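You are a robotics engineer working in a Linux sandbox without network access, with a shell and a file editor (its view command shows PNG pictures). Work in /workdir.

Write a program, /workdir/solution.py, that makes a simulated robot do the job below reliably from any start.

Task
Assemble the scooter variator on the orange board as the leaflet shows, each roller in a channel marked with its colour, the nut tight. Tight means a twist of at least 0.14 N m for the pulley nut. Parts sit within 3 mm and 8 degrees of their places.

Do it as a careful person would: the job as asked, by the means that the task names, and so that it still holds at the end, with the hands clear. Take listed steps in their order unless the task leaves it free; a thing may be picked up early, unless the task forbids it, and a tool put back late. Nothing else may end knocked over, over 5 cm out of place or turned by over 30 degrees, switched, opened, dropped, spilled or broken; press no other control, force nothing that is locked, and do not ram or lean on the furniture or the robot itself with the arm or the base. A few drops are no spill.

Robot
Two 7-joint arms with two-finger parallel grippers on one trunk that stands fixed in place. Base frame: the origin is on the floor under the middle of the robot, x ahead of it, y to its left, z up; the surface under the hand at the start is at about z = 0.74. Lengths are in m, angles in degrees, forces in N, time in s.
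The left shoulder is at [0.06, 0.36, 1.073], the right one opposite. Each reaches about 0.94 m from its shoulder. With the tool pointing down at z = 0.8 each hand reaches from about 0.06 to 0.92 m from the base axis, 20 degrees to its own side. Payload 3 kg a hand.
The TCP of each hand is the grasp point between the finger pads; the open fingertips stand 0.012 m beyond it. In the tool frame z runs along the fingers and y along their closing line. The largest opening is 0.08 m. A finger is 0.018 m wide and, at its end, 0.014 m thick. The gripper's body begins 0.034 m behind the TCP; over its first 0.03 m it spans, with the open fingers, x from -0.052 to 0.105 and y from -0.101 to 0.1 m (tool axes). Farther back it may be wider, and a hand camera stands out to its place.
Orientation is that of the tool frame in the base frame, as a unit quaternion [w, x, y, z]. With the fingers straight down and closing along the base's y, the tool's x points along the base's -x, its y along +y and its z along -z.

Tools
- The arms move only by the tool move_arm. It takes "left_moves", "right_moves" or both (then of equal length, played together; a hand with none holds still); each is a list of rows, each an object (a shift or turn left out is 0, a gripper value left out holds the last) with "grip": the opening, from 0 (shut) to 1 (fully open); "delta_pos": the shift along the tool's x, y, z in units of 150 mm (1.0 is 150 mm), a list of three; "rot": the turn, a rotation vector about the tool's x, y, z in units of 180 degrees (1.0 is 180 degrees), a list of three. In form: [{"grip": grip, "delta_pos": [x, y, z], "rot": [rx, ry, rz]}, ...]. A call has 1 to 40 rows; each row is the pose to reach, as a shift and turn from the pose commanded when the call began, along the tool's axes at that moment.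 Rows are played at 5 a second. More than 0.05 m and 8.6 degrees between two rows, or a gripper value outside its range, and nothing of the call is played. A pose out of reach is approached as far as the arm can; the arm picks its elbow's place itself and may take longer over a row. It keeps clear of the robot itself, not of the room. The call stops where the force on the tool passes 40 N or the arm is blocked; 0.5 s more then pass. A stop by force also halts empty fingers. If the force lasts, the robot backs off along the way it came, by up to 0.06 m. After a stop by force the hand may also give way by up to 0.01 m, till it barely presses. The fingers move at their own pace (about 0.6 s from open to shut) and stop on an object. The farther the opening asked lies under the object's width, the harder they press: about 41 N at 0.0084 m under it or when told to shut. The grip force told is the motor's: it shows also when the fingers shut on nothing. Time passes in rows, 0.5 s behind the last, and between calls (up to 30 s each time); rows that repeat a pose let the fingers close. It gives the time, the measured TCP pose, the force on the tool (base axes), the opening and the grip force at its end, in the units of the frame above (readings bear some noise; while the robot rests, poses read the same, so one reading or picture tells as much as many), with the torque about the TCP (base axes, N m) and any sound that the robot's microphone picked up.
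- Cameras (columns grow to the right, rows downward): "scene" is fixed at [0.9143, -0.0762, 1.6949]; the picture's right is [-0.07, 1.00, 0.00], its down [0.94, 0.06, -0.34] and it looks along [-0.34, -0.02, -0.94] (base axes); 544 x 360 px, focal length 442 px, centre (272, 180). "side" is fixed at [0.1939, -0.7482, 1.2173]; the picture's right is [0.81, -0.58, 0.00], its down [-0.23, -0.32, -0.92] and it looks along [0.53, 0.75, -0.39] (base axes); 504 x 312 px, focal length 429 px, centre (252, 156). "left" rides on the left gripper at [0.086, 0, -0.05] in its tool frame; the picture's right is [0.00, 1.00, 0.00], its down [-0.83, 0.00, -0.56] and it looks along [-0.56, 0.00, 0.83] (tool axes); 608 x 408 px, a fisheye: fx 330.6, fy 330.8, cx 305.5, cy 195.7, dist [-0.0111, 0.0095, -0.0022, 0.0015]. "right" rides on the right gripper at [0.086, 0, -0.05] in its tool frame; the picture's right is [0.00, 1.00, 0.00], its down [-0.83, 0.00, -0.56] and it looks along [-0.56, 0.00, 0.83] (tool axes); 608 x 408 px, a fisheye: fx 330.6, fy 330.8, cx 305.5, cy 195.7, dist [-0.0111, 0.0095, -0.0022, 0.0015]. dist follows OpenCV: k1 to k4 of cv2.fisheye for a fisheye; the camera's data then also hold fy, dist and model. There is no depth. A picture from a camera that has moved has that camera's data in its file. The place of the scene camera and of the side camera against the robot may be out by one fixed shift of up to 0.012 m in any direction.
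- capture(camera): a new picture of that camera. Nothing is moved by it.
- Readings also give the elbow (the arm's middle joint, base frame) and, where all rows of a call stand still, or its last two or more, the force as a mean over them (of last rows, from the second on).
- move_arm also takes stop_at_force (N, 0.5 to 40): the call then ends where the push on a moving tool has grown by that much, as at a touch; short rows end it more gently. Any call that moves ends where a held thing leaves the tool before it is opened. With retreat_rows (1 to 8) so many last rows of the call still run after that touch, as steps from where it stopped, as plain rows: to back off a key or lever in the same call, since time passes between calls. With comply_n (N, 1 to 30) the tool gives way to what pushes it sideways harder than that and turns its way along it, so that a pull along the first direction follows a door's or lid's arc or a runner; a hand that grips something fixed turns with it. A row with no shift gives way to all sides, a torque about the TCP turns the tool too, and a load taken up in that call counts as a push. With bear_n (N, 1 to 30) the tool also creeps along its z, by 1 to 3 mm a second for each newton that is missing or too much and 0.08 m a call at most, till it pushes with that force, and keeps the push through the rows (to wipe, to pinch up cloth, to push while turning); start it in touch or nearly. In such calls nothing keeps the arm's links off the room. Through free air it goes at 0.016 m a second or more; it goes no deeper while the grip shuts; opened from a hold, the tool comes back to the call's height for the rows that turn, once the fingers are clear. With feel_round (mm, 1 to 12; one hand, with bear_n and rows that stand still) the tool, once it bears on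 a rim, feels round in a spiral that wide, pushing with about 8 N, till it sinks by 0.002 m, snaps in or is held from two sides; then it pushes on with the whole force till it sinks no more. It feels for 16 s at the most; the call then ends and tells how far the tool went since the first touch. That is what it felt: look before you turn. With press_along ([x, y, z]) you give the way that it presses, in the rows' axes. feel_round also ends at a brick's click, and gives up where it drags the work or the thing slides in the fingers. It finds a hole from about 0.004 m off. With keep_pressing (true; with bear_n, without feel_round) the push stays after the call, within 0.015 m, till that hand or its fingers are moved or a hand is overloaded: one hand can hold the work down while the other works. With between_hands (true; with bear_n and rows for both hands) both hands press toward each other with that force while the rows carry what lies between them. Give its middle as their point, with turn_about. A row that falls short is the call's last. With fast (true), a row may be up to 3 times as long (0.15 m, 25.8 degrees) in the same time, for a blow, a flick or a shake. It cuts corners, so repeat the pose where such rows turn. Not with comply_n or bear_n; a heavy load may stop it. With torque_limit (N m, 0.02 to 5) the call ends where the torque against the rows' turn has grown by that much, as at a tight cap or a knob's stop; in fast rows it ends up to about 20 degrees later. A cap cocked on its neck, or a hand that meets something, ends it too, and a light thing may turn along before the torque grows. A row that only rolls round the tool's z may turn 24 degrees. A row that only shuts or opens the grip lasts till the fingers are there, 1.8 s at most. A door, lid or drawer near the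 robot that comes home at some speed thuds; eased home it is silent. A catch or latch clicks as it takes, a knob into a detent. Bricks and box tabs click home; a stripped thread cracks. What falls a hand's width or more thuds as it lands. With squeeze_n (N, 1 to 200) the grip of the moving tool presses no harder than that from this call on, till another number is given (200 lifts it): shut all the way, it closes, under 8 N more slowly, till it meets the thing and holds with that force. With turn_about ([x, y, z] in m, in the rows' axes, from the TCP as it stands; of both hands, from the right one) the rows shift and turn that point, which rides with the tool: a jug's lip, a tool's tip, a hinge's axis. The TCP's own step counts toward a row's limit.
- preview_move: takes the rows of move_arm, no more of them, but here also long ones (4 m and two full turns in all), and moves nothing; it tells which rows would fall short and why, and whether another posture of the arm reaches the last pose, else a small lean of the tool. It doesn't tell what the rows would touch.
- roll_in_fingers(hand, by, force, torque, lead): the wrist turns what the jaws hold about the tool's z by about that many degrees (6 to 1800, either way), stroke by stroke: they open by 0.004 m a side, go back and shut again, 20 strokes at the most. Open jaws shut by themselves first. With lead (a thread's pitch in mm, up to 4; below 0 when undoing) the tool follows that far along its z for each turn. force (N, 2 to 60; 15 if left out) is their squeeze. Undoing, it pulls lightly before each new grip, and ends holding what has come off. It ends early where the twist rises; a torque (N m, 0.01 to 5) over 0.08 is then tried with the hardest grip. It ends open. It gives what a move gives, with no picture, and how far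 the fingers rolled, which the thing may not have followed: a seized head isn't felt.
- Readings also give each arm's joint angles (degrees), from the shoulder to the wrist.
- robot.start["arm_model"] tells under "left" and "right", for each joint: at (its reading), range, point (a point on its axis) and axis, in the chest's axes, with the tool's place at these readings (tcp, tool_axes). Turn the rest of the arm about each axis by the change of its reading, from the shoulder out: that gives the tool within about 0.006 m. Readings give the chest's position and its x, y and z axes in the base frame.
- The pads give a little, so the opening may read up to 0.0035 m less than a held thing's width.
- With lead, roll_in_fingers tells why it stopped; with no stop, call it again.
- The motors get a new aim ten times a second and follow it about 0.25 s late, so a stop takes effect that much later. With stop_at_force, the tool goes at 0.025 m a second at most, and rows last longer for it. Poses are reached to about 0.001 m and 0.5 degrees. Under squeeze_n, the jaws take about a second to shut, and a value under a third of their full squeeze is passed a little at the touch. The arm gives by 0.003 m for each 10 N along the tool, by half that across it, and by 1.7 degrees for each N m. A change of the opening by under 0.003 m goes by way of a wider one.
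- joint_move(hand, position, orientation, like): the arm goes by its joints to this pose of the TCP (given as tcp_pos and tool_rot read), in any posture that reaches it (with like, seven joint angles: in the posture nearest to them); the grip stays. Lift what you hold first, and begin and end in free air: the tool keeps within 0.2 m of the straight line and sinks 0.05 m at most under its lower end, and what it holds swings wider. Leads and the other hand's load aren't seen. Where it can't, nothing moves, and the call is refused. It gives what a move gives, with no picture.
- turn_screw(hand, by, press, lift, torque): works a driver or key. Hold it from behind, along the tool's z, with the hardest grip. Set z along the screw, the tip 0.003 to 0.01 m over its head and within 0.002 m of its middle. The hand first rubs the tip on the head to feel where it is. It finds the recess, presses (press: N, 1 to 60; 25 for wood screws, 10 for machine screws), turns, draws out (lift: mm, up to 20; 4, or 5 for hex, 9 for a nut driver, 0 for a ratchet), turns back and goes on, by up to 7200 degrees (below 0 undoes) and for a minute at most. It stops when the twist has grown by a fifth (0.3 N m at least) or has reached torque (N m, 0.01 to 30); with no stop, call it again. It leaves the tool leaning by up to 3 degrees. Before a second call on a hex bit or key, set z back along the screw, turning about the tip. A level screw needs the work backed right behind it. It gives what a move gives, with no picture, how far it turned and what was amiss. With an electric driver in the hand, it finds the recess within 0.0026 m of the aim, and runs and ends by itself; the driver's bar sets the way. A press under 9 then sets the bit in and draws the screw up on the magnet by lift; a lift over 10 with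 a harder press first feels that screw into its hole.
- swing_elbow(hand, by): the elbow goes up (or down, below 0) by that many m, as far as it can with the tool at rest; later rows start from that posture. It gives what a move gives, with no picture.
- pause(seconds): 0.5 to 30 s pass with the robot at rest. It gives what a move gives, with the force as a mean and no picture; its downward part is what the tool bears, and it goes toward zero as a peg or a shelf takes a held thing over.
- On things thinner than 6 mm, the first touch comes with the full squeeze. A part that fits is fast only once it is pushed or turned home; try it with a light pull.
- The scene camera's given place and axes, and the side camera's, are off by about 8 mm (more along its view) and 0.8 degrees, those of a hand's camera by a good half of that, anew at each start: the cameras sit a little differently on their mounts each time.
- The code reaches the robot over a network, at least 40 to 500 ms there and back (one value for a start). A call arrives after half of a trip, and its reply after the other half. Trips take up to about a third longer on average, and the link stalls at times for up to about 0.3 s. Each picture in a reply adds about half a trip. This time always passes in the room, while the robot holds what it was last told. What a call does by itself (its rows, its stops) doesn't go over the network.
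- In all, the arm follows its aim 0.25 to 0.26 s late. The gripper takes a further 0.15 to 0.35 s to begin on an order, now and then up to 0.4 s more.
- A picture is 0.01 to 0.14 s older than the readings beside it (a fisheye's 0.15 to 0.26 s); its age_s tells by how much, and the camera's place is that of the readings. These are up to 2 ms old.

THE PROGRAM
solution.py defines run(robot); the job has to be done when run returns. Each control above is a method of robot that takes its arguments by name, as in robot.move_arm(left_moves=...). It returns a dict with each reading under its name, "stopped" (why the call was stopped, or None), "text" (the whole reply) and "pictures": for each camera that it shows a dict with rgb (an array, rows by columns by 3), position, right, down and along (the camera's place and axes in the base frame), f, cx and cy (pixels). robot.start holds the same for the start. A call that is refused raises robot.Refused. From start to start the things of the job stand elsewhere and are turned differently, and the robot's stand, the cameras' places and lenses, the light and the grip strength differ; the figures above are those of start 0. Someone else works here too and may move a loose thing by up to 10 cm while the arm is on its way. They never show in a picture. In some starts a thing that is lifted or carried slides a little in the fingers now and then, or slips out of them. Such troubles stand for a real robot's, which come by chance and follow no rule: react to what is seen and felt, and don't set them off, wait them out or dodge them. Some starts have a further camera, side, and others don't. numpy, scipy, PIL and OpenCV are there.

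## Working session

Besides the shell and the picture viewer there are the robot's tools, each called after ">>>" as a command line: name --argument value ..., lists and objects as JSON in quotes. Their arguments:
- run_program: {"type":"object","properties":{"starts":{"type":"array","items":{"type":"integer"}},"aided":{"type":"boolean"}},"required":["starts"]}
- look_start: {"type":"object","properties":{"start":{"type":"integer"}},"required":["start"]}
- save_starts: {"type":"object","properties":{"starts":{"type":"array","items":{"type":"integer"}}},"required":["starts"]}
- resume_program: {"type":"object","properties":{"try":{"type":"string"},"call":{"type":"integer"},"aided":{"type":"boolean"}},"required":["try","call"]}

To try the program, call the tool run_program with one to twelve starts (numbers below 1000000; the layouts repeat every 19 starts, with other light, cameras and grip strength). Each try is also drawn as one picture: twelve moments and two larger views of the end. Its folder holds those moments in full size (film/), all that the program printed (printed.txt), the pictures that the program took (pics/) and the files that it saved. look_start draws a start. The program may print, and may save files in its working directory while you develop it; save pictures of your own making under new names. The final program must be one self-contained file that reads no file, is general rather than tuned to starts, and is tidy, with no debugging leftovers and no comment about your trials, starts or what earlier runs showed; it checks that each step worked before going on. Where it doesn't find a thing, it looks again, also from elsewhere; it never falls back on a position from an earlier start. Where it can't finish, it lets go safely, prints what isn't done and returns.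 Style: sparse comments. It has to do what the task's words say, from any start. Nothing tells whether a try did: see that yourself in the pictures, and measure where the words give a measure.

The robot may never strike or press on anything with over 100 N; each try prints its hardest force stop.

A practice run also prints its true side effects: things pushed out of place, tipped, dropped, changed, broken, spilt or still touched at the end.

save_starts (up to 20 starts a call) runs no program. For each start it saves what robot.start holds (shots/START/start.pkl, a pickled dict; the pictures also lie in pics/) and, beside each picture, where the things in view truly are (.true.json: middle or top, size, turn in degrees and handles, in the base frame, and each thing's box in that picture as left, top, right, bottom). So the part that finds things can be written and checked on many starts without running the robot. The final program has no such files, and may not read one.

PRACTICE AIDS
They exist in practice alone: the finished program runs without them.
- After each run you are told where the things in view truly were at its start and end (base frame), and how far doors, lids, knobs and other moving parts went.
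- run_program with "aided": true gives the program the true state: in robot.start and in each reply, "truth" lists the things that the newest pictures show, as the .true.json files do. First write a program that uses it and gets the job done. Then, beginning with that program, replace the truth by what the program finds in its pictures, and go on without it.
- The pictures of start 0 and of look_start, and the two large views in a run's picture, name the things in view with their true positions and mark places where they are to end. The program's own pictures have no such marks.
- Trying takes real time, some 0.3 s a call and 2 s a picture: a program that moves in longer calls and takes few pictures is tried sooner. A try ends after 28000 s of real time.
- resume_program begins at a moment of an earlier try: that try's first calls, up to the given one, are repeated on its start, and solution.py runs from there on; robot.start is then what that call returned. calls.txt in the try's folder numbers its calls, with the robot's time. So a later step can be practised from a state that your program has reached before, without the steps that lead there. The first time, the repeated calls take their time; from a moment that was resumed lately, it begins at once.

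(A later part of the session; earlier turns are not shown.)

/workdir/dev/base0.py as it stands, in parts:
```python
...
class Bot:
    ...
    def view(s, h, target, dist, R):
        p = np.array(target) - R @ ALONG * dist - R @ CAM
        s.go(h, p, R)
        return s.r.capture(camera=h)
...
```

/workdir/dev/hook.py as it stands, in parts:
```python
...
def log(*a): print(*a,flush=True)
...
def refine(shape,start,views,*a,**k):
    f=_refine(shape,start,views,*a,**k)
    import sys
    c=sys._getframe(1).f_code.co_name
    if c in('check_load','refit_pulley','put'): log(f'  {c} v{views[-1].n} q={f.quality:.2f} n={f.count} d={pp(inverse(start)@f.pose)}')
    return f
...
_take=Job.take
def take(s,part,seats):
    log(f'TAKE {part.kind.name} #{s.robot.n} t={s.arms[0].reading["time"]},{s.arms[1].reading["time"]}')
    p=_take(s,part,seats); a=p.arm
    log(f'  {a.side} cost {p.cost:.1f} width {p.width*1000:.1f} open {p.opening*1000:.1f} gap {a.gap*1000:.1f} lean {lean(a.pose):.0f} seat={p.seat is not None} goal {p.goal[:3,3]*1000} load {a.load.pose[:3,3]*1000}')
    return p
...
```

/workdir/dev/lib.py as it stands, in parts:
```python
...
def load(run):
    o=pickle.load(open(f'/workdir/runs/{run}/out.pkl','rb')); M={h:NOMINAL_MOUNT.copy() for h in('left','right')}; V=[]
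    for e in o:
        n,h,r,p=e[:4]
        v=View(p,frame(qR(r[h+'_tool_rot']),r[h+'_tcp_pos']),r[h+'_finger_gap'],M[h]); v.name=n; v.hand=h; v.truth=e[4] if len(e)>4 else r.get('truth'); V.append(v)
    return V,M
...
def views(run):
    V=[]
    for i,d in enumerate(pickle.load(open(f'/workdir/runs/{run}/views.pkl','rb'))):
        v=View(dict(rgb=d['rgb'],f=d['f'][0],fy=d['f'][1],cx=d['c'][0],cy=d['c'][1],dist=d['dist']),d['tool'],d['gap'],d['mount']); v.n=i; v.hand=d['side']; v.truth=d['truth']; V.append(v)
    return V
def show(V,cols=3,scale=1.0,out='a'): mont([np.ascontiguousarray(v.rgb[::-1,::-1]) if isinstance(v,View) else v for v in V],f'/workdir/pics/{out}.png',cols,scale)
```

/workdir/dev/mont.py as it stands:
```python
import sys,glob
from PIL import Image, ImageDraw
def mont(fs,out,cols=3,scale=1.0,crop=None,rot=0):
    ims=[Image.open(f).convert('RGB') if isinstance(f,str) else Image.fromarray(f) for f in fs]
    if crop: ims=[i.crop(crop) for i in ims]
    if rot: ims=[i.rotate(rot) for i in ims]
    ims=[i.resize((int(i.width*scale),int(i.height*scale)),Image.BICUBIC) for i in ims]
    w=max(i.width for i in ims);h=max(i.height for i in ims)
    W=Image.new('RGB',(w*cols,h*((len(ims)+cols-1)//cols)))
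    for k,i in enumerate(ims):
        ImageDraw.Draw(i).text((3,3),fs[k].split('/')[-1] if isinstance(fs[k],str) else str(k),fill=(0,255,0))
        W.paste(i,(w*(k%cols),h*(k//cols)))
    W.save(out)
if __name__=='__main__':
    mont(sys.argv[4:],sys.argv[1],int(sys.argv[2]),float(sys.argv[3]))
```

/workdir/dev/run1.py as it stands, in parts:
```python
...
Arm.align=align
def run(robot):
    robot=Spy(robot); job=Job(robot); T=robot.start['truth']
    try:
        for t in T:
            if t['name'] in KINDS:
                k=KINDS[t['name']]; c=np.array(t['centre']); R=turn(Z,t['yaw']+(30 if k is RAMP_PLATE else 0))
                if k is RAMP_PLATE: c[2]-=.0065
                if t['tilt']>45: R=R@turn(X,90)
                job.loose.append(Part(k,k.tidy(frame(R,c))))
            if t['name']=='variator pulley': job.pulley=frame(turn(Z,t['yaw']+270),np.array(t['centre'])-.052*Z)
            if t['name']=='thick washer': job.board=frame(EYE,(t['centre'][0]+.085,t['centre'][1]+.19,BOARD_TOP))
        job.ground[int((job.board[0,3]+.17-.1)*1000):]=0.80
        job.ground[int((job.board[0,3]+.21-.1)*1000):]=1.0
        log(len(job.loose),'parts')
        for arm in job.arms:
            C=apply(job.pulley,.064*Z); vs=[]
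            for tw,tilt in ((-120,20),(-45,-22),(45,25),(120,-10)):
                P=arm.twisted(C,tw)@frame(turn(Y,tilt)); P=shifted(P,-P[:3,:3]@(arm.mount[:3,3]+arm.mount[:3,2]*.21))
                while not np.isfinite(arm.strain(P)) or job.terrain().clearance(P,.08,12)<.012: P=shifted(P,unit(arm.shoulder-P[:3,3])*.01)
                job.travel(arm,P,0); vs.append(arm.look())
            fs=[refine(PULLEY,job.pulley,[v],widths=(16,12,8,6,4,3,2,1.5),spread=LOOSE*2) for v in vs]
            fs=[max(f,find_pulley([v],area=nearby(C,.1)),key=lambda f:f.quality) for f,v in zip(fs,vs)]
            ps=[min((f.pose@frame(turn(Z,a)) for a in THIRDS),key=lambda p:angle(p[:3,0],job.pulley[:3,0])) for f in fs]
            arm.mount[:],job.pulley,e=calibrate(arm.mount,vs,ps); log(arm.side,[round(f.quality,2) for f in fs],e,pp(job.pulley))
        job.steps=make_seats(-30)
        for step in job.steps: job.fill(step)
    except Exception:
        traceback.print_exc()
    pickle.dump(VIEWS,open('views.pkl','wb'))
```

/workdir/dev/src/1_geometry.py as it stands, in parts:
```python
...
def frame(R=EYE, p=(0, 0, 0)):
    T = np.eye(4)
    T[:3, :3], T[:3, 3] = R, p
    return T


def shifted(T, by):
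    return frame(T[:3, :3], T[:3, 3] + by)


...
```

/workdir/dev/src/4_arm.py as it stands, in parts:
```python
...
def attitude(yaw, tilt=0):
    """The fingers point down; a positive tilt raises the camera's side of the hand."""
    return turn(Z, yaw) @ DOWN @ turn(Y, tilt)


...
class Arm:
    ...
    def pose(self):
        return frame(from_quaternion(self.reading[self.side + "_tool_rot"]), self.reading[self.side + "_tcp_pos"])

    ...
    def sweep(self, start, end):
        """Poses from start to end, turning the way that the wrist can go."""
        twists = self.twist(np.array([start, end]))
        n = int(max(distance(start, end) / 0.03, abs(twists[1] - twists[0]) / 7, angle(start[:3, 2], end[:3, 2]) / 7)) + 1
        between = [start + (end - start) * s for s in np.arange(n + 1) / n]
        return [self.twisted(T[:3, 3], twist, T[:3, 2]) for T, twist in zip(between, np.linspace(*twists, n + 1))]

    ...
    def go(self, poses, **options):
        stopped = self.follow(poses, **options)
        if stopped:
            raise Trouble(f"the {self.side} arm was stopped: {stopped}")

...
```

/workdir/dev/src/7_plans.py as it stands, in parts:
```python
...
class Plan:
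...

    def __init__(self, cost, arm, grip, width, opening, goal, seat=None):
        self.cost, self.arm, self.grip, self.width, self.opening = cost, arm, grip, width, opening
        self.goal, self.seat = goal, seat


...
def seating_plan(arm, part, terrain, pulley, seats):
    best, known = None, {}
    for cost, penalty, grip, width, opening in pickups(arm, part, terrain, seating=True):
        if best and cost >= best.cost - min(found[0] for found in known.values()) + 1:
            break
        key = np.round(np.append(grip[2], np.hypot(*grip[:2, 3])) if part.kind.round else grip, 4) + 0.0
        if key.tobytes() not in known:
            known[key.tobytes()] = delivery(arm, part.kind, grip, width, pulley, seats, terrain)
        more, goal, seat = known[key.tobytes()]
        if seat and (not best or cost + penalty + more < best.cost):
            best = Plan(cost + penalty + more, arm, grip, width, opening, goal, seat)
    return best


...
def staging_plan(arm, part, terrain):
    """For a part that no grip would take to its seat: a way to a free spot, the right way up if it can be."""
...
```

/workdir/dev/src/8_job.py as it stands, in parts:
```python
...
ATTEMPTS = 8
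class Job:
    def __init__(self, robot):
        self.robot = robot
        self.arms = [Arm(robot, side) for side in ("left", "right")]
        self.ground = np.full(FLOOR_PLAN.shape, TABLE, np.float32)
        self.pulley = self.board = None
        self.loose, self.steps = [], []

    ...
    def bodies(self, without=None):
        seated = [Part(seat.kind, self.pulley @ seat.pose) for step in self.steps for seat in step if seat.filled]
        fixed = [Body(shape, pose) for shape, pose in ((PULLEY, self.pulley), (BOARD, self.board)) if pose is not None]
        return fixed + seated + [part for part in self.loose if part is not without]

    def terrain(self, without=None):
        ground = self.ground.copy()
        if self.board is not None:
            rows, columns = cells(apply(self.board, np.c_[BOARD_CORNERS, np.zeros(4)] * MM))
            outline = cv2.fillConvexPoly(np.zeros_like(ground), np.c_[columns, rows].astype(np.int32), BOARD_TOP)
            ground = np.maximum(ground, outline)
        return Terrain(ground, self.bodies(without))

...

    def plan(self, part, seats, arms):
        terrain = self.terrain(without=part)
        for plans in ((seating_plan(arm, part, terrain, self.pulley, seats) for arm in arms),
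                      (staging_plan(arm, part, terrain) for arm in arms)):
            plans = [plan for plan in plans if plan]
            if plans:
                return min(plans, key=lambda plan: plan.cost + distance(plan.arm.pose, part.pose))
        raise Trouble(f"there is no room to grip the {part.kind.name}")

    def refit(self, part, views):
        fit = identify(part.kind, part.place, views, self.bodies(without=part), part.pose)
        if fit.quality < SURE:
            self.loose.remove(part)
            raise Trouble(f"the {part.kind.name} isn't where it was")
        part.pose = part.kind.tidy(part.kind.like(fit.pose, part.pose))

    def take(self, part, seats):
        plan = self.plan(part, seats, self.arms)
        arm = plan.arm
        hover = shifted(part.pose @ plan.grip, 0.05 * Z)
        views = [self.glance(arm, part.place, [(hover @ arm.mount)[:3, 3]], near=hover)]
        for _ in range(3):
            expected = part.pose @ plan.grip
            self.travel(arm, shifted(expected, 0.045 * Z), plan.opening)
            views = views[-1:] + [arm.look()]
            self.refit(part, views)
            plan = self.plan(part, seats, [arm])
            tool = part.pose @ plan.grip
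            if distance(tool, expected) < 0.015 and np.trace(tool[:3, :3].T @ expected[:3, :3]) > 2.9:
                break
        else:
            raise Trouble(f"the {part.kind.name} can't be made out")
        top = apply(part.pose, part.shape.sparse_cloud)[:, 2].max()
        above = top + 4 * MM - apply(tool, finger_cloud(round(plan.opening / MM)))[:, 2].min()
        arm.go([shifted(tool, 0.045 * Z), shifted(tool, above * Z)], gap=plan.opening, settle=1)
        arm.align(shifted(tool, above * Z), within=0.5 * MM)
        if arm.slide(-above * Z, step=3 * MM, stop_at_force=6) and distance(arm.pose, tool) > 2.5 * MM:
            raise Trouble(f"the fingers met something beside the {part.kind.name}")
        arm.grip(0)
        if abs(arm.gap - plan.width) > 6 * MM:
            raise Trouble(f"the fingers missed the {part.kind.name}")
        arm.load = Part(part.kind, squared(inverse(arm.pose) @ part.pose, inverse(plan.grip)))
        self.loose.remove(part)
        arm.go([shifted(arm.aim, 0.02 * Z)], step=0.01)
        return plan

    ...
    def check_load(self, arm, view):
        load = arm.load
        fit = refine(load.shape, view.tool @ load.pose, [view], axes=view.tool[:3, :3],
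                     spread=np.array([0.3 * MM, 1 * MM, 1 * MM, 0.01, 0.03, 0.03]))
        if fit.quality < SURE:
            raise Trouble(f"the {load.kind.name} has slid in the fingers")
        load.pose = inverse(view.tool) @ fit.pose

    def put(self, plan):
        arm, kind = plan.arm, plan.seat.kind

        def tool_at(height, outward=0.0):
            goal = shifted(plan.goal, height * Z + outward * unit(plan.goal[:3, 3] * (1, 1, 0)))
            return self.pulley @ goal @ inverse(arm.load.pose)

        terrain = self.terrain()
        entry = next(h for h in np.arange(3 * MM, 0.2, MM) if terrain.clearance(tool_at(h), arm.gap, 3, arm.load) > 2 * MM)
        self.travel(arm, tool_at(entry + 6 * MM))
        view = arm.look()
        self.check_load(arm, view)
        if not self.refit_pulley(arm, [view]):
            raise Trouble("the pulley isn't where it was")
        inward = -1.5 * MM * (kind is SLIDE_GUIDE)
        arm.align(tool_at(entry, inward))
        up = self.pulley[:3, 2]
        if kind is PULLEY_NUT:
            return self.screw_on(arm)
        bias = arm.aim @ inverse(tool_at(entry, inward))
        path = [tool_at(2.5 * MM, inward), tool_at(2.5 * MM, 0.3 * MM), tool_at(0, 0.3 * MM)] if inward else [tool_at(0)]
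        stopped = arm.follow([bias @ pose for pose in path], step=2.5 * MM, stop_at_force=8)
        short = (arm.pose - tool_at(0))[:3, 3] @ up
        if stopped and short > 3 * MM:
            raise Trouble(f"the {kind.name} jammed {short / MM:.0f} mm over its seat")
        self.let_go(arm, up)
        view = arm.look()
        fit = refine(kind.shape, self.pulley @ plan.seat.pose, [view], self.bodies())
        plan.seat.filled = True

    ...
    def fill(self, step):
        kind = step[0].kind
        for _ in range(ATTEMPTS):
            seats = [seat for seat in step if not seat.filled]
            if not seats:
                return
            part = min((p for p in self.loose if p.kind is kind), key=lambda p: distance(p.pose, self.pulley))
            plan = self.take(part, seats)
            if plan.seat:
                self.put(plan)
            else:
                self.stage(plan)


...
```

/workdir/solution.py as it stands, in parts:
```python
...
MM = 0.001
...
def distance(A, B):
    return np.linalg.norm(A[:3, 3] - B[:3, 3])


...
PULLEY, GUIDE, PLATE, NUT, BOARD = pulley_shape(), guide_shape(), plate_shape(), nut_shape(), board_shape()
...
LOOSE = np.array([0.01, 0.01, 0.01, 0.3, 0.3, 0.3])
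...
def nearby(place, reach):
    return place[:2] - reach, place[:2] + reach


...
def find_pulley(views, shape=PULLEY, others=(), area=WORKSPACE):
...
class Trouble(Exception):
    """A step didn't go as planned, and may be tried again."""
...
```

```bash
cd /workdir/dev && python3 - <<'EOF'
s=open('src/8_job.py').read()
a=s.index('    def plan(self, part, seats, arms):'); b=s.index('    def refit(self, part, views):')
s=s[:a]+'''    def plan(self, parts, seats, arms):
        """The best plan that takes one of the parts to a seat, or failing that, to a free spot."""
        terrains = [(part, self.terrain(without=part)) for part in parts]
        plans = [seating_plan(arm, part, terrain, self.pulley, seats) for part, terrain in terrains for arm in arms if seats]
        if not any(plans):
            plans = [staging_plan(arm, part, terrain) for part, terrain in terrains for arm in arms]
        return min(filter(None, plans), key=lambda plan: plan.cost + distance(plan.arm.pose, plan.part.pose), default=None)

    def choose(self, seats):
        """A plan for the next part of this step, or for a neighbour that is in its way."""
        parts = [part for part in self.loose if part.kind is seats[0].kind]
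        plan = self.plan(parts, seats, self.arms)
        neighbours = [(distance(part.pose, other.pose) - other.shape.radius, k)
                      for part in parts for k, other in enumerate(self.loose) if other not in parts]
        for apart, k in sorted(neighbours):
            if not plan and apart < 0.11:
                plan = self.plan([self.loose[k]], [], self.arms)
        if not plan:
            raise Trouble(f"there is no room to grip the {seats[0].kind.name}")
        return plan

'''+s[b:]
s=s.replace('''    def take(self, part, seats):
        plan = self.plan(part, seats, self.arms)
        arm = plan.arm
''','''    def take(self, plan, seats):
        arm, part = plan.arm, plan.part
''')
s=s.replace('''            plan = self.plan(part, seats, [arm])
''','''            plan = self.plan([part], seats if part.kind is seats[0].kind else [], [arm])
            if not plan:
                raise Trouble(f"there is no room to grip the {part.kind.name}")
''')
s=s.replace('''        kind = step[0].kind
        for _ in range(ATTEMPTS)''','''        for _ in range(ATTEMPTS)''')
s=s.replace('''            part = min((p for p in self.loose if p.kind is kind), key=lambda p: distance(p.pose, self.pulley))
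            plan = self.take(part, seats)
''','''            plan = self.take(self.choose(seats), seats)
''')
s=s.replace("tool_at(entry + 6 * MM)","tool_at(entry + 12 * MM)")
s=s.replace("[view], axes=view.tool[:3, :3],","[view], self.bodies(), axes=view.tool[:3, :3],")
s=s.replace('''            raise Trouble(f"the {load.kind.name} has slid in the fingers")''','''            return print(f"the {load.kind.name} has slid in the fingers")''')
open('src/8_job.py','w').write(s)
s=open('src/7_plans.py').read()
s=s.replace('''    def __init__(self, cost, arm, grip, width, opening, goal, seat=None):
        self.cost, self.arm, self.grip, self.width, self.opening = cost, arm, grip, width, opening
        self.goal, self.seat = goal, seat''','''    def __init__(self, cost, arm, part, grip, width, opening, goal, seat=None):
        self.cost, self.arm, self.part, self.grip = cost, arm, part, grip
        self.width, self.opening, self.goal, self.seat = width, opening, goal, seat''')
s=s.replace("more, arm, grip, width","more, arm, part, grip, width")
open('src/7_plans.py','w').write(s)
s=open('hook.py').read()
s=s.replace('''def take(s,part,seats):
    log(f'TAKE {part.kind.name}''','''def take(s,part,seats):
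    log(f'TAKE {part.part.kind.name}''')
open('hook.py','w').write(s)
r=open('run1.py').read(); r=r[r.index('def run(robot):'):]
r=r.replace("            fs=[refine(PULLEY,job.pulley,[v],widths=(16,12,8,6,4,3,2,1.5),spread=LOOSE*2) for v in vs]\n","").replace("fs=[max(f,find_pulley([v],area=nearby(C,.1)),key=lambda f:f.quality) for f,v in zip(fs,vs)]","fs=[find_pulley([v],area=nearby(C,.1)) for v in vs]")
r=r.replace("traceback.print_exc()","log(traceback.format_exc()[-500:])")
r+="    log('\\n'*45)\n"
open('run1.py','w').write(r)
EOF
cat > build.sh <<'EOF'
#!/bin/bash
# usage: build.sh [extra dev files]
cd /workdir && cat dev/src/*.py > solution.py
for f in "$@"; do cat "dev/$f" >> solution.py; done
python3 -m py_compile solution.py && rm -rf __pycache__ && wc -l solution.py
EOF
sed -i "s/log('\\\\n'\*45)/log(('.'*99+'\\\\n')*1)/" run1.py; tail -3 run1.py; ./build.sh hook.py run1.py
```

```text
        log(traceback.format_exc()[-500:])
    pickle.dump(VIEWS,open('views.pkl','wb'))
    log(('.'*99+'\n')*1)
1311 solution.py
```

>>> run_program --starts '[1,2]' --aided true

```text
start 1: the program ran to its end; ended at 142 s after 63 calls; force stops 0; side effects: none; picture: runs/009_start1/film.png
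truly, at the start (base frame, m): variator pulley middle [0.731, -0.062, 0.804], turned 47.0 degrees; yellow roller middle [0.611, 0.189, 0.763], turned -178.0 degrees; blue roller middle [0.681, 0.191, 0.763], turned -178.0 degrees; yellow roller middle [0.613, 0.131, 0.763], turned -178.0 degrees; blue roller middle [0.683, 0.134, 0.763], turned -178.0 degrees; yellow roller middle [0.615, 0.073, 0.763], turned -178.0 degrees; blue roller middle [0.685, 0.076, 0.763], turned -178.0 degrees; slide guide middle [0.51, 0.16, 0.747], turned 63.0 degrees; slide guide middle [0.66, 0.283, 0.747], turned 51.0 degrees; slide guide middle [0.649, 0.069, 0.759], turned 162.0 degrees; drive sleeve middle [0.588, -0.069, 0.774], turned -97.0 degrees; ramp plate middle [0.741, -0.227, 0.767], turned -88.0 degrees; thick washer middle [0.612, -0.246, 0.762], turned -88.0 degrees; pulley nut middle [0.543, -0.386, 0.745], turned -103.0 degrees; orange t-shirt middle [0.808, 0.348, 0.784]; orange job board middle [0.69, -0.053, 0.753], turned -88.0 degrees
truly, at the end (base frame, m): variator pulley middle [0.731, -0.062, 0.804], turned 47.0 degrees; yellow roller middle [0.611, 0.189, 0.763], turned -178.0 degrees; blue roller middle [0.681, 0.191, 0.763], turned -178.0 degrees; yellow roller middle [0.752, -0.039, 0.813], turned -133.0 degrees; blue roller middle [0.683, 0.134, 0.763], turned -178.0 degrees; yellow roller middle [0.615, 0.073, 0.763], turned -178.0 degrees; blue roller middle [0.685, 0.076, 0.763], turned -178.0 degrees; slide guide middle [0.51, 0.16, 0.747], turned 63.0 degrees; slide guide middle [0.66, 0.283, 0.747], turned 51.0 degrees; slide guide middle [0.649, 0.069, 0.759], turned 162.0 degrees; drive sleeve middle [0.588, -0.069, 0.774], turned -97.0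 degrees; ramp plate middle [0.741, -0.227, 0.767], turned -88.0 degrees; thick washer middle [0.612, -0.246, 0.762], turned -88.0 degrees; pulley nut middle [0.543, -0.386, 0.745], turned -103.0 degrees; orange job board middle [0.69, -0.053, 0.753], turned -88.0 degrees; orange t-shirt middle [0.808, 0.348, 0.784]
13 parts
left [np.float64(0.73), np.float64(0.72), np.float64(0.75), np.float64(0.71)] 0.3107655103307252 [731.  -62.1 751.5] r[ -0.1  -0.1 -43.1]
right [np.float64(0.69), np.float64(0.67), np.float64(0.72), np.float64(0.73)] 1.0258168827152758 [731.  -62.  752.1] r[ -0.   -0.1 -42.8]
TAKE yellow roller #27 t=43.3,66.6
  identify yellow roller v9 q=0.63 n=109 at [613.79 131.12 763.07] d=[-0.8  0.1  0.1] r[-2.6  1.8 -0.1]
  align 1 err [-0.11  0.2  -0.47]
  #36 move_arm t=95.5 stopped=None F=[-0.1, -0.5, 0.2] gap=0.0321
  right cost 3.0 width 18.0 open 32.0 gap 17.4 lean 3 seat=True goal [ 0.   31.3  77.59] load [-0.66  0.    7.27]
  check_load v10 q=0.74 n=15 d=[ 0.   0.3 -0.3] r[-0.   0.1  0. ]
  refit_pulley v10 q=0.57 n=398 d=[-0.1 -0.2  0.2] r[-0.2  0.3  0.2]
  align 6 err [ 0.55 -0.15 -0.15]
  #48 move_arm t=113.2 stopped=None F=[-0.2, -0.3, 0.9] gap=0.0174
  put v11 q=0.90 n=17 d=[ 2.9 -4.1  0.3] r[ 0.8 -0.4 -0.1]
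TAKE yellow roller #53 t=43.3,119.3
  identify yellow roller v13 q=0.67 n=102 at [616.07  73.21 763.53] d=[-1.1  0.5  0.2] r[-2.6  1.5 -0. ]
  identify yellow roller v14 q=0.70 n=70 at [612.8   72.76 759.09] d=[ 3.3 -4.4 -0.5] r[ 1.3 -1.5 -0. ]
Traceback (most recent call last):
  File "solution.py", line 1307, in run
    for step in job.steps: job.fill(step)
                           ~~~~~~~~^^^^^^
  File "solution.py", line 1222, in fill
    plan = self.take(self.choose(seats), seats)
  File "solution.py", line 1275, in take
    p=_take(s,part,seats); a=p.arm
  File "solution.py", line 1130, in take
    raise Trouble(f"there is no room to grip the {part.kind.name}")
<run_path>.Trouble: there is no room to grip the yellow roller

...................................................................................................

start 2: the program ran to its end; ended at 174 s after 97 calls; force stops 0; side effects: none; picture: runs/009_start2/film.png
truly, at the start (base frame, m): variator pulley middle [0.648, 0.056, 0.804], turned 137.0 degrees; yellow roller middle [0.56, 0.29, 0.763], turned -180.0 degrees; blue roller middle [0.63, 0.29, 0.763], turned -180.0 degrees; yellow roller middle [0.56, 0.232, 0.763], turned -180.0 degrees; blue roller middle [0.63, 0.232, 0.763], turned -180.0 degrees; yellow roller middle [0.56, 0.174, 0.763], turned -180.0 degrees; blue roller middle [0.63, 0.174, 0.763], turned -180.0 degrees; slide guide middle [0.532, 0.134, 0.759], turned 9.0 degrees; slide guide middle [0.538, 0.353, 0.747], turned 89.0 degrees; slide guide middle [0.673, 0.174, 0.759], turned -56.0 degrees; drive sleeve middle [0.453, 0.178, 0.762], turned 116.0 degrees; ramp plate middle [0.675, -0.13, 0.767], turned -90.0 degrees; thick washer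 middle [0.545, -0.145, 0.762], turned -90.0 degrees; pulley nut middle [0.592, -0.127, 0.757], turned -88.0 degrees; orange job board middle [0.63, 0.045, 0.753], turned -90.0 degrees; orange t-shirt middle [0.758, 0.448, 0.784]
truly, at the end (base frame, m): variator pulley middle [0.648, 0.056, 0.804], turned 137.0 degrees; yellow roller middle [0.643, 0.026, 0.818], turned 171.0 degrees; blue roller middle [0.63, 0.29, 0.763], turned -180.0 degrees; yellow roller middle [0.624, 0.075, 0.818], turned 59.0 degrees; blue roller middle [0.63, 0.232, 0.763], turned -180.0 degrees; yellow roller middle [0.56, 0.225, 0.763], turned 3.0 degrees; blue roller middle [0.63, 0.174, 0.763], turned -180.0 degrees; slide guide middle [0.532, 0.134, 0.759], turned 9.0 degrees; slide guide middle [0.538, 0.353, 0.747], turned 89.0 degrees; slide guide middle [0.673, 0.174, 0.759], turned -56.0 degrees; drive sleeve middle [0.453, 0.178, 0.762], turned 116.0 degrees; ramp plate middle [0.675, -0.13, 0.767], turned -90.0 degrees; thick washer middle [0.545, -0.145, 0.762], turned -90.0 degrees; pulley nut middle [0.592, -0.127, 0.757], turned -88.0 degrees; orange job board middle [0.63, 0.045, 0.753], turned -90.0 degrees; spark plug carton middle [0.515, -0.48, 0.751], turned -90.0 degrees
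truly, parts that move: green flat box left front ear turns from 90 (shut) to 0 (open) degrees: -0 at the start, -0 to -0 on the way, -0 at the end
.   0.  47.2]
right [np.float64(0.66), np.float64(0.64), np.float64(0.7), np.float64(0.7)] 0.5901404494785538 [648.1  56.2 752.1] r[-0.1 -0.1 47.4]
TAKE yellow roller #27 t=37.3,58.1
  identify yellow roller v9 q=0.60 n=126 at [560.57 290.83 763.48] d=[-0.6  0.5  0.8] r[-1.8  2.3  0.1]
  align 6 err [ 0.32 -0.11  0.46]
  #43 move_arm t=99.3 stopped=None F=[-0.4, 0.1, 0.7] gap=0.0319
  left cost 2.9 width 18.0 open 32.0 gap 17.5 lean 2 seat=True goal [-27.11 -15.65  77.8 ] load [-0.67  0.    6.52]
  check_load v10 q=0.75 n=16 d=[ 0.  -0.1  0.1] r[ 0.1  0.4 -0. ]
  refit_pulley v10 q=0.58 n=406 d=[ 0.2 -0.4 -0.1] r[ 0.  -0.2  0.2]
  align 6 err [-0.76  0.11 -0.01]
  #55 move_arm t=116.8 stopped=stopped in row 2 (left hand): the force on the tool changed by as much as was asked; the commanded pose now lies on the row's line, as far along as the tool got F=[0.0, 0.0, 0.2] gap=0.0174
  put v11 q=0.30 n=29 d=[ 0.8 -3.7  0.1] r[ 3.   1.1 -0.3]
TAKE yellow roller #60 t=121.9,75.7
  identify yellow roller v13 q=0.65 n=125 at [560.53 233.01 763.27] d=[-0.5  0.3  1. ] r[-2.7  1.6  0.1]
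  align 6 err [-0.44 -0.49 -0.51]
  #74 move_arm t=143.2 stopped=None F=[-0.3, -0.2, -0.2] gap=0.0322
  left cost 3.0 width 18.0 open 32.0 gap 17.5 lean 3 seat=True goal [ 0.   31.3  77.81] load [0.34 0.   6.17]
  check_load v14 q=0.86 n=24 d=[-0.   0.5  0.1] r[ 0.1  0.2 -0. ]
  refit_pulley v14 q=0.66 n=330 d=[ 0.1 -0.1 -0.4] r[-0.   0.1 -0.3]
  align 6 err [ 0.56  0.87 -0.31]
  #86 move_arm t=157.1 stopped=stopped in row 2 (left hand): the force on the tool changed by as much as was asked; the commanded pose now lies on the row's line, as far along as the tool got F=[-0.6, 1.1, 0.4] gap=0.0175
  put v15 q=0.33 n=28 d=[ 2.4  1.3 -0.1] r[ 0.2 -0.5  0. ]
TAKE yellow roller #91 t=162.4,75.7
  identify yellow roller v17 q=0.42 n=112 at [555.21 170.52 754.03] d=[ 4.8 -9.  -3.5] r[ 16.1 -88.3   1.2]
 step in job.steps: job.fill(step)
                           ~~~~~~~~^^^^^^
  File "solution.py", line 1222, in fill
    plan = self.take(self.choose(seats), seats)
  File "solution.py", line 1275, in take
    p=_take(s,part,seats); a=p.arm
  File "solution.py", line 1127, in take
    self.refit(part, views)
    ~~~~~~~~~~^^^^^^^^^^^^^
  File "solution.py", line 1116, in refit
    raise Trouble(f"the {part.kind.name} isn't where it was")
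<run_path>.Trouble: the yellow roller isn't where it was

...................................................................................................
```

```bash
cd /workdir/dev && python3 - <<'EOF'
from lib import *
V=views('009_start2'); W=views('009_start1')
show([V[10],V[11],V[14],V[15],V[16],V[17]],3,0.85)
EOF
grep -n "" ../runs/009_start2/calls.txt | sed -n '52,60p' | cut -c1-400
```

```text
52:52 113.6 s move_arm
53:53 114.6 s move_arm
54:54 115.6 s move_arm
55:55 116.8 s move_arm
56:56 118.4 s move_arm
57:57 119.4 s move_arm
58:58 120.8 s move_arm
59:59 121.9 s pause
60:60 122.0 s capture
```

View /workdir/pics/a.png

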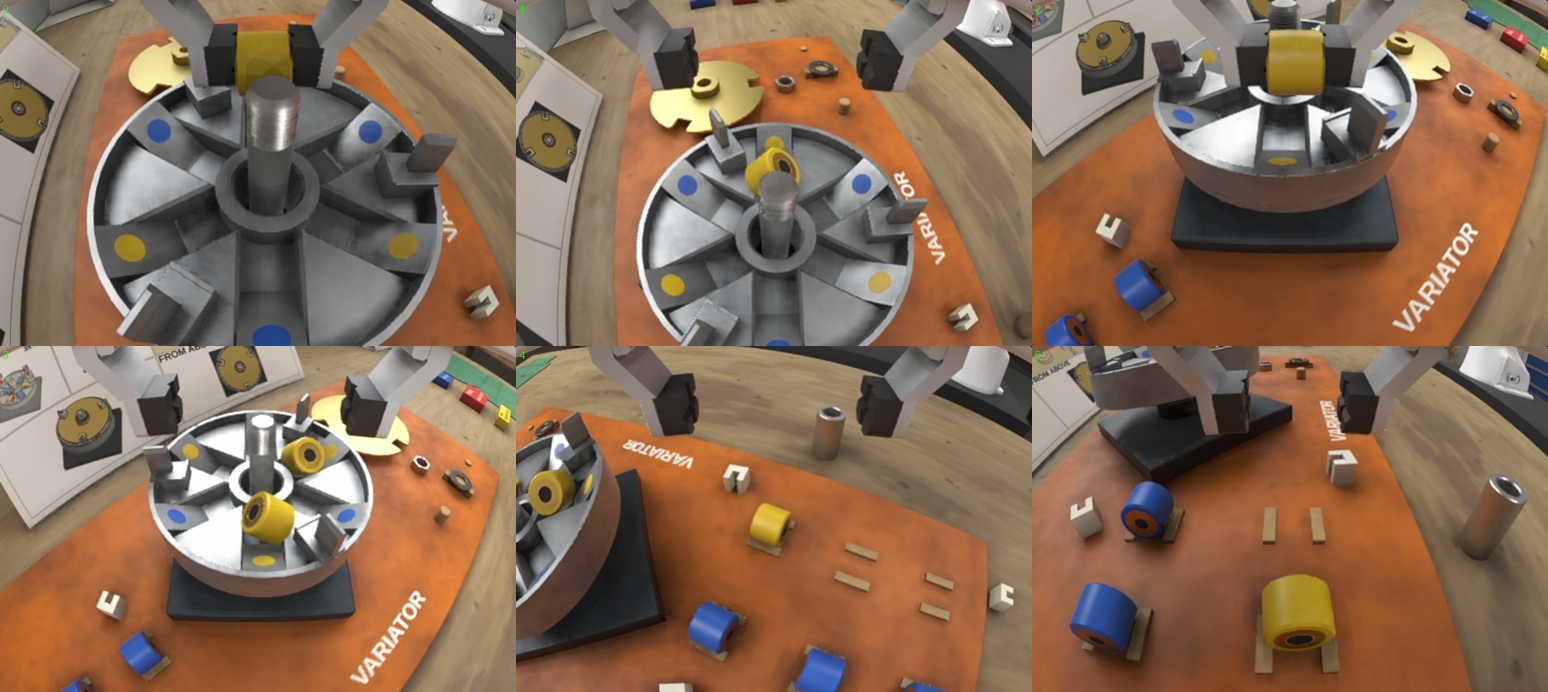

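```bash
cd /workdir/dev
cat > run2.py <<'EOF'
def run(robot):
    arm=Arm(robot,'right'); out={}
    P=frame(attitude(40),(0.68,-0.05,0.90))
    arm.go(arm.sweep(arm.aim,P),gap=0,settle=2)
    def e(): return (arm.pose-P)[:3,3]*1000
    log('arrive',e()); 
    for k in range(3): arm.reading=robot.pause(seconds=1.5); log('pause',e())
    for ax,n in ((X,'x'),(Y,'y'),(Z,'z')):
        r=[]
        for d in (0.5,1,1.5,2,2.5,3,2.5,2,1.5,1,.5,0,-.5,-1,-1.5,-2,-1.5,-1,-.5,0):
            arm.go([shifted(P,ax*d*MM)]); r.append(np.r_[d,e(),arm.reading['right_contact_force']])
        out[n]=np.array(r)
    for amp in (1.5,3,3,3):
        arm.go([shifted(P,np.array([.02,-.03,.03])*np.random.normal(size=3))]); arm.go([P]); a=e()
        arm.go([shifted(P,amp*MM*(1-k/16)*np.array([np.cos(k*1.6),np.sin(k*1.6),np.cos(k*1.1)])) for k in range(17)]); log('dither',amp,a,e())
    for k in range(3):
        arm.go([shifted(P,np.array([.02,-.03,.03])*np.random.normal(size=3)+.03*Z)]); arm.go([shifted(P,.03*Z)]); r=[]
        for h in range(27,-1,-3): arm.go([shifted(P,h*MM*Z)]); r.append(e()-h*Z)
        out[f'd{k}']=np.array(r)
    pickle.dump(out,open('out.pkl','wb'))
EOF
./build.sh hook.py run2.py
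```

```text
1302 solution.py
```

>>> run_program --starts '[2]'

```text
start 2: the program ran to its end; ended at 116 s after 112 calls; force stops 0; side effects: none; picture: runs/010_start2/film.png
truly, at the start (base frame, m): variator pulley middle [0.648, 0.056, 0.804], turned 137.0 degrees; yellow roller middle [0.56, 0.29, 0.763], turned -180.0 degrees; blue roller middle [0.63, 0.29, 0.763], turned -180.0 degrees; yellow roller middle [0.56, 0.232, 0.763], turned -180.0 degrees; blue roller middle [0.63, 0.232, 0.763], turned -180.0 degrees; yellow roller middle [0.56, 0.174, 0.763], turned -180.0 degrees; blue roller middle [0.63, 0.174, 0.763], turned -180.0 degrees; slide guide middle [0.532, 0.134, 0.759], turned 9.0 degrees; slide guide middle [0.538, 0.353, 0.747], turned 89.0 degrees; slide guide middle [0.673, 0.174, 0.759], turned -56.0 degrees; drive sleeve middle [0.453, 0.178, 0.762], turned 116.0 degrees; ramp plate middle [0.675, -0.13, 0.767], turned -90.0 degrees; thick washer middle [0.545, -0.145, 0.762], turned -90.0 degrees; pulley nut middle [0.592, -0.127, 0.757], turned -88.0 degrees; orange job board middle [0.63, 0.045, 0.753], turned -90.0 degrees; orange t-shirt middle [0.758, 0.448, 0.784]
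truly, at the end (base frame, m): variator pulley middle [0.648, 0.056, 0.804], turned 137.0 degrees; yellow roller middle [0.56, 0.29, 0.763], turned -180.0 degrees; blue roller middle [0.63, 0.29, 0.763], turned -180.0 degrees; yellow roller middle [0.56, 0.232, 0.763], turned -180.0 degrees; blue roller middle [0.63, 0.232, 0.763], turned -180.0 degrees; yellow roller middle [0.56, 0.174, 0.763], turned -180.0 degrees; blue roller middle [0.63, 0.174, 0.763], turned -180.0 degrees; slide guide middle [0.532, 0.134, 0.759], turned 9.0 degrees; slide guide middle [0.538, 0.353, 0.747], turned 89.0 degrees; slide guide middle [0.673, 0.174, 0.759], turned -56.0 degrees; drive sleeve middle [0.453, 0.178, 0.762], turned 116.0 degrees; ramp plate middle [0.675, -0.13, 0.767], turned -90.0 degrees; thick washer middle [0.545, -0.145, 0.762], turned -90.0 degrees; pulley nut middle [0.592, -0.127, 0.757], turned -88.0 degrees; orange job board middle [0.63, 0.045, 0.753], turned -90.0 degrees; variator leaflet middle [0.912, 0.012, 0.873], turned -91.0 degrees
arrive [-0.9  0.5 -0.5]
pause [-0.9  0.4 -0.4]
pause [-1.   0.4 -0.4]
pause [-1.   0.4 -0.4]
dither 1.5 [ 0.2  0.9 -1.5] [-0.5  0.1  0.1]
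dither 3 [-1.3  0.8  0.6] [-0.3  0.   0.3]
dither 3 [-0.2 -0.4  0.2] [ 0.8 -0.2 -0.6]
dither 3 [-0.1 -0.3  0.4] [-1.2 -0.2  0.6]
```

```bash
cd /workdir && python3 - <<'EOF'
import pickle,glob,numpy as np
np.set_printoptions(precision=1,suppress=True,linewidth=170)
o=pickle.load(open(sorted(glob.glob('runs/*_start2/out.pkl'))[-1],'rb'))
for k,v in o.items(): print(k); print(v.T[:4])
EOF
```

```text
x
[[ 0.5  1.   1.5  2.   2.5  3.   2.5  2.   1.5  1.   0.5  0.  -0.5 -1.  -1.5 -2.  -1.5 -1.  -0.5  0. ]
 [ 0.2  1.3  1.3  2.1  2.   2.1  2.   2.   1.1  1.2  0.1  0.2  0.2  0.2 -1.5 -1.7 -1.6 -1.6 -0.3 -0.5]
 [ 0.2  0.   0.1  0.   0.1  0.1  0.1  0.1  0.3  0.3  0.4  0.4  0.3  0.3  0.6 -0.3 -0.2 -0.2 -0.6 -0.5]
 [-0.6 -0.7 -0.7 -0.6 -0.5 -0.5 -0.5 -0.5 -0.5 -0.5 -0.5 -0.4  0.4  0.4 -0.2 -0.2 -0.1 -0.1  0.   0. ]]
y
[[ 0.5  1.   1.5  2.   2.5  3.   2.5  2.   1.5  1.   0.5  0.  -0.5 -1.  -1.5 -2.  -1.5 -1.  -0.5  0. ]
 [-0.4 -0.6 -0.6 -0.3 -1.5 -0.1 -0.4  0.9  0.7  0.7  0.6  0.5  0.3  0.3 -0.1  0.   0.   0.4  0.3  0.4]
 [-0.6  0.5  0.3  1.7  1.6  2.5  1.7  1.2  0.3  0.4  0.5 -1.  -1.6 -1.4 -2.7 -2.6 -2.3 -1.4 -1.4 -0.2]
 [ 0.   0.9  0.7 -0.1  0.7  0.9  0.9  1.   0.9  1.  -0.3 -0.2 -0.2  0.  -0.2  0.   0.8  0.9 -0.1  0. ]]
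z
[[ 0.5  1.   1.5  2.   2.5  3.   2.5  2.   1.5  1.   0.5  0.  -0.5 -1.  -1.5 -2.  -1.5 -1.  -0.5  0. ]
 [-0.6  0.4  0.4 -0.6  0.7  0.6  0.6  0.5  0.5 -0.2 -0.4 -0.5 -0.4 -0.3 -0.3 -0.3 -0.4 -0.5  0.  -0.1]
 [-0.4 -0.7 -0.4 -0.1 -0.2 -0.2 -0.2 -0.5 -0.5 -0.7 -0.6 -0.8 -0.8  0.3  0.3  0.3 -0.2 -0.2 -1.3 -1.4]
 [ 1.   1.   1.8  1.9  3.2  3.   3.1  2.1  2.2  0.4  0.3 -0.6 -1.6 -1.4 -2.9 -2.9 -2.3 -2.4 -1.7 -0.1]]
d0
[[ 0.1  0.1  0.  -0.6 -0.7 -0.7 -0.7 -0.8 -0.6 -0.6]
 [-0.8 -0.9 -0.1 -0.1 -0.1  0.  -0.3 -0.1  0.1  0. ]
 [ 0.2  0.2  0.6  0.5  0.4 -0.4 -1.1 -1.5 -0.2 -0.3]]
d1
[[ 0.7  1.   0.9 -0.3 -0.1  0.3 -0.3 -0.2  0.2  0. ]
 [-1.1 -1.1 -1.  -0.7 -0.6 -0.7 -0.6 -0.5 -0.5 -0.4]
 [ 0.   0.4  0.6  1.   0.   0.1  1.2 -0.1  0.3 -0.6]]
d2
[[-0.5 -0.5 -0.6 -0.5 -0.3 -0.3  0.5  0.3  1.1  1.1]
 [-0.9 -0.9 -0.7 -0.9  0.4  0.2  0.2  0.2 -0.7 -0.6]
 [-0.2  0.1  0.1  0.7  0.8  0.3  0.3  0.3  0.3 -0.1]]
```

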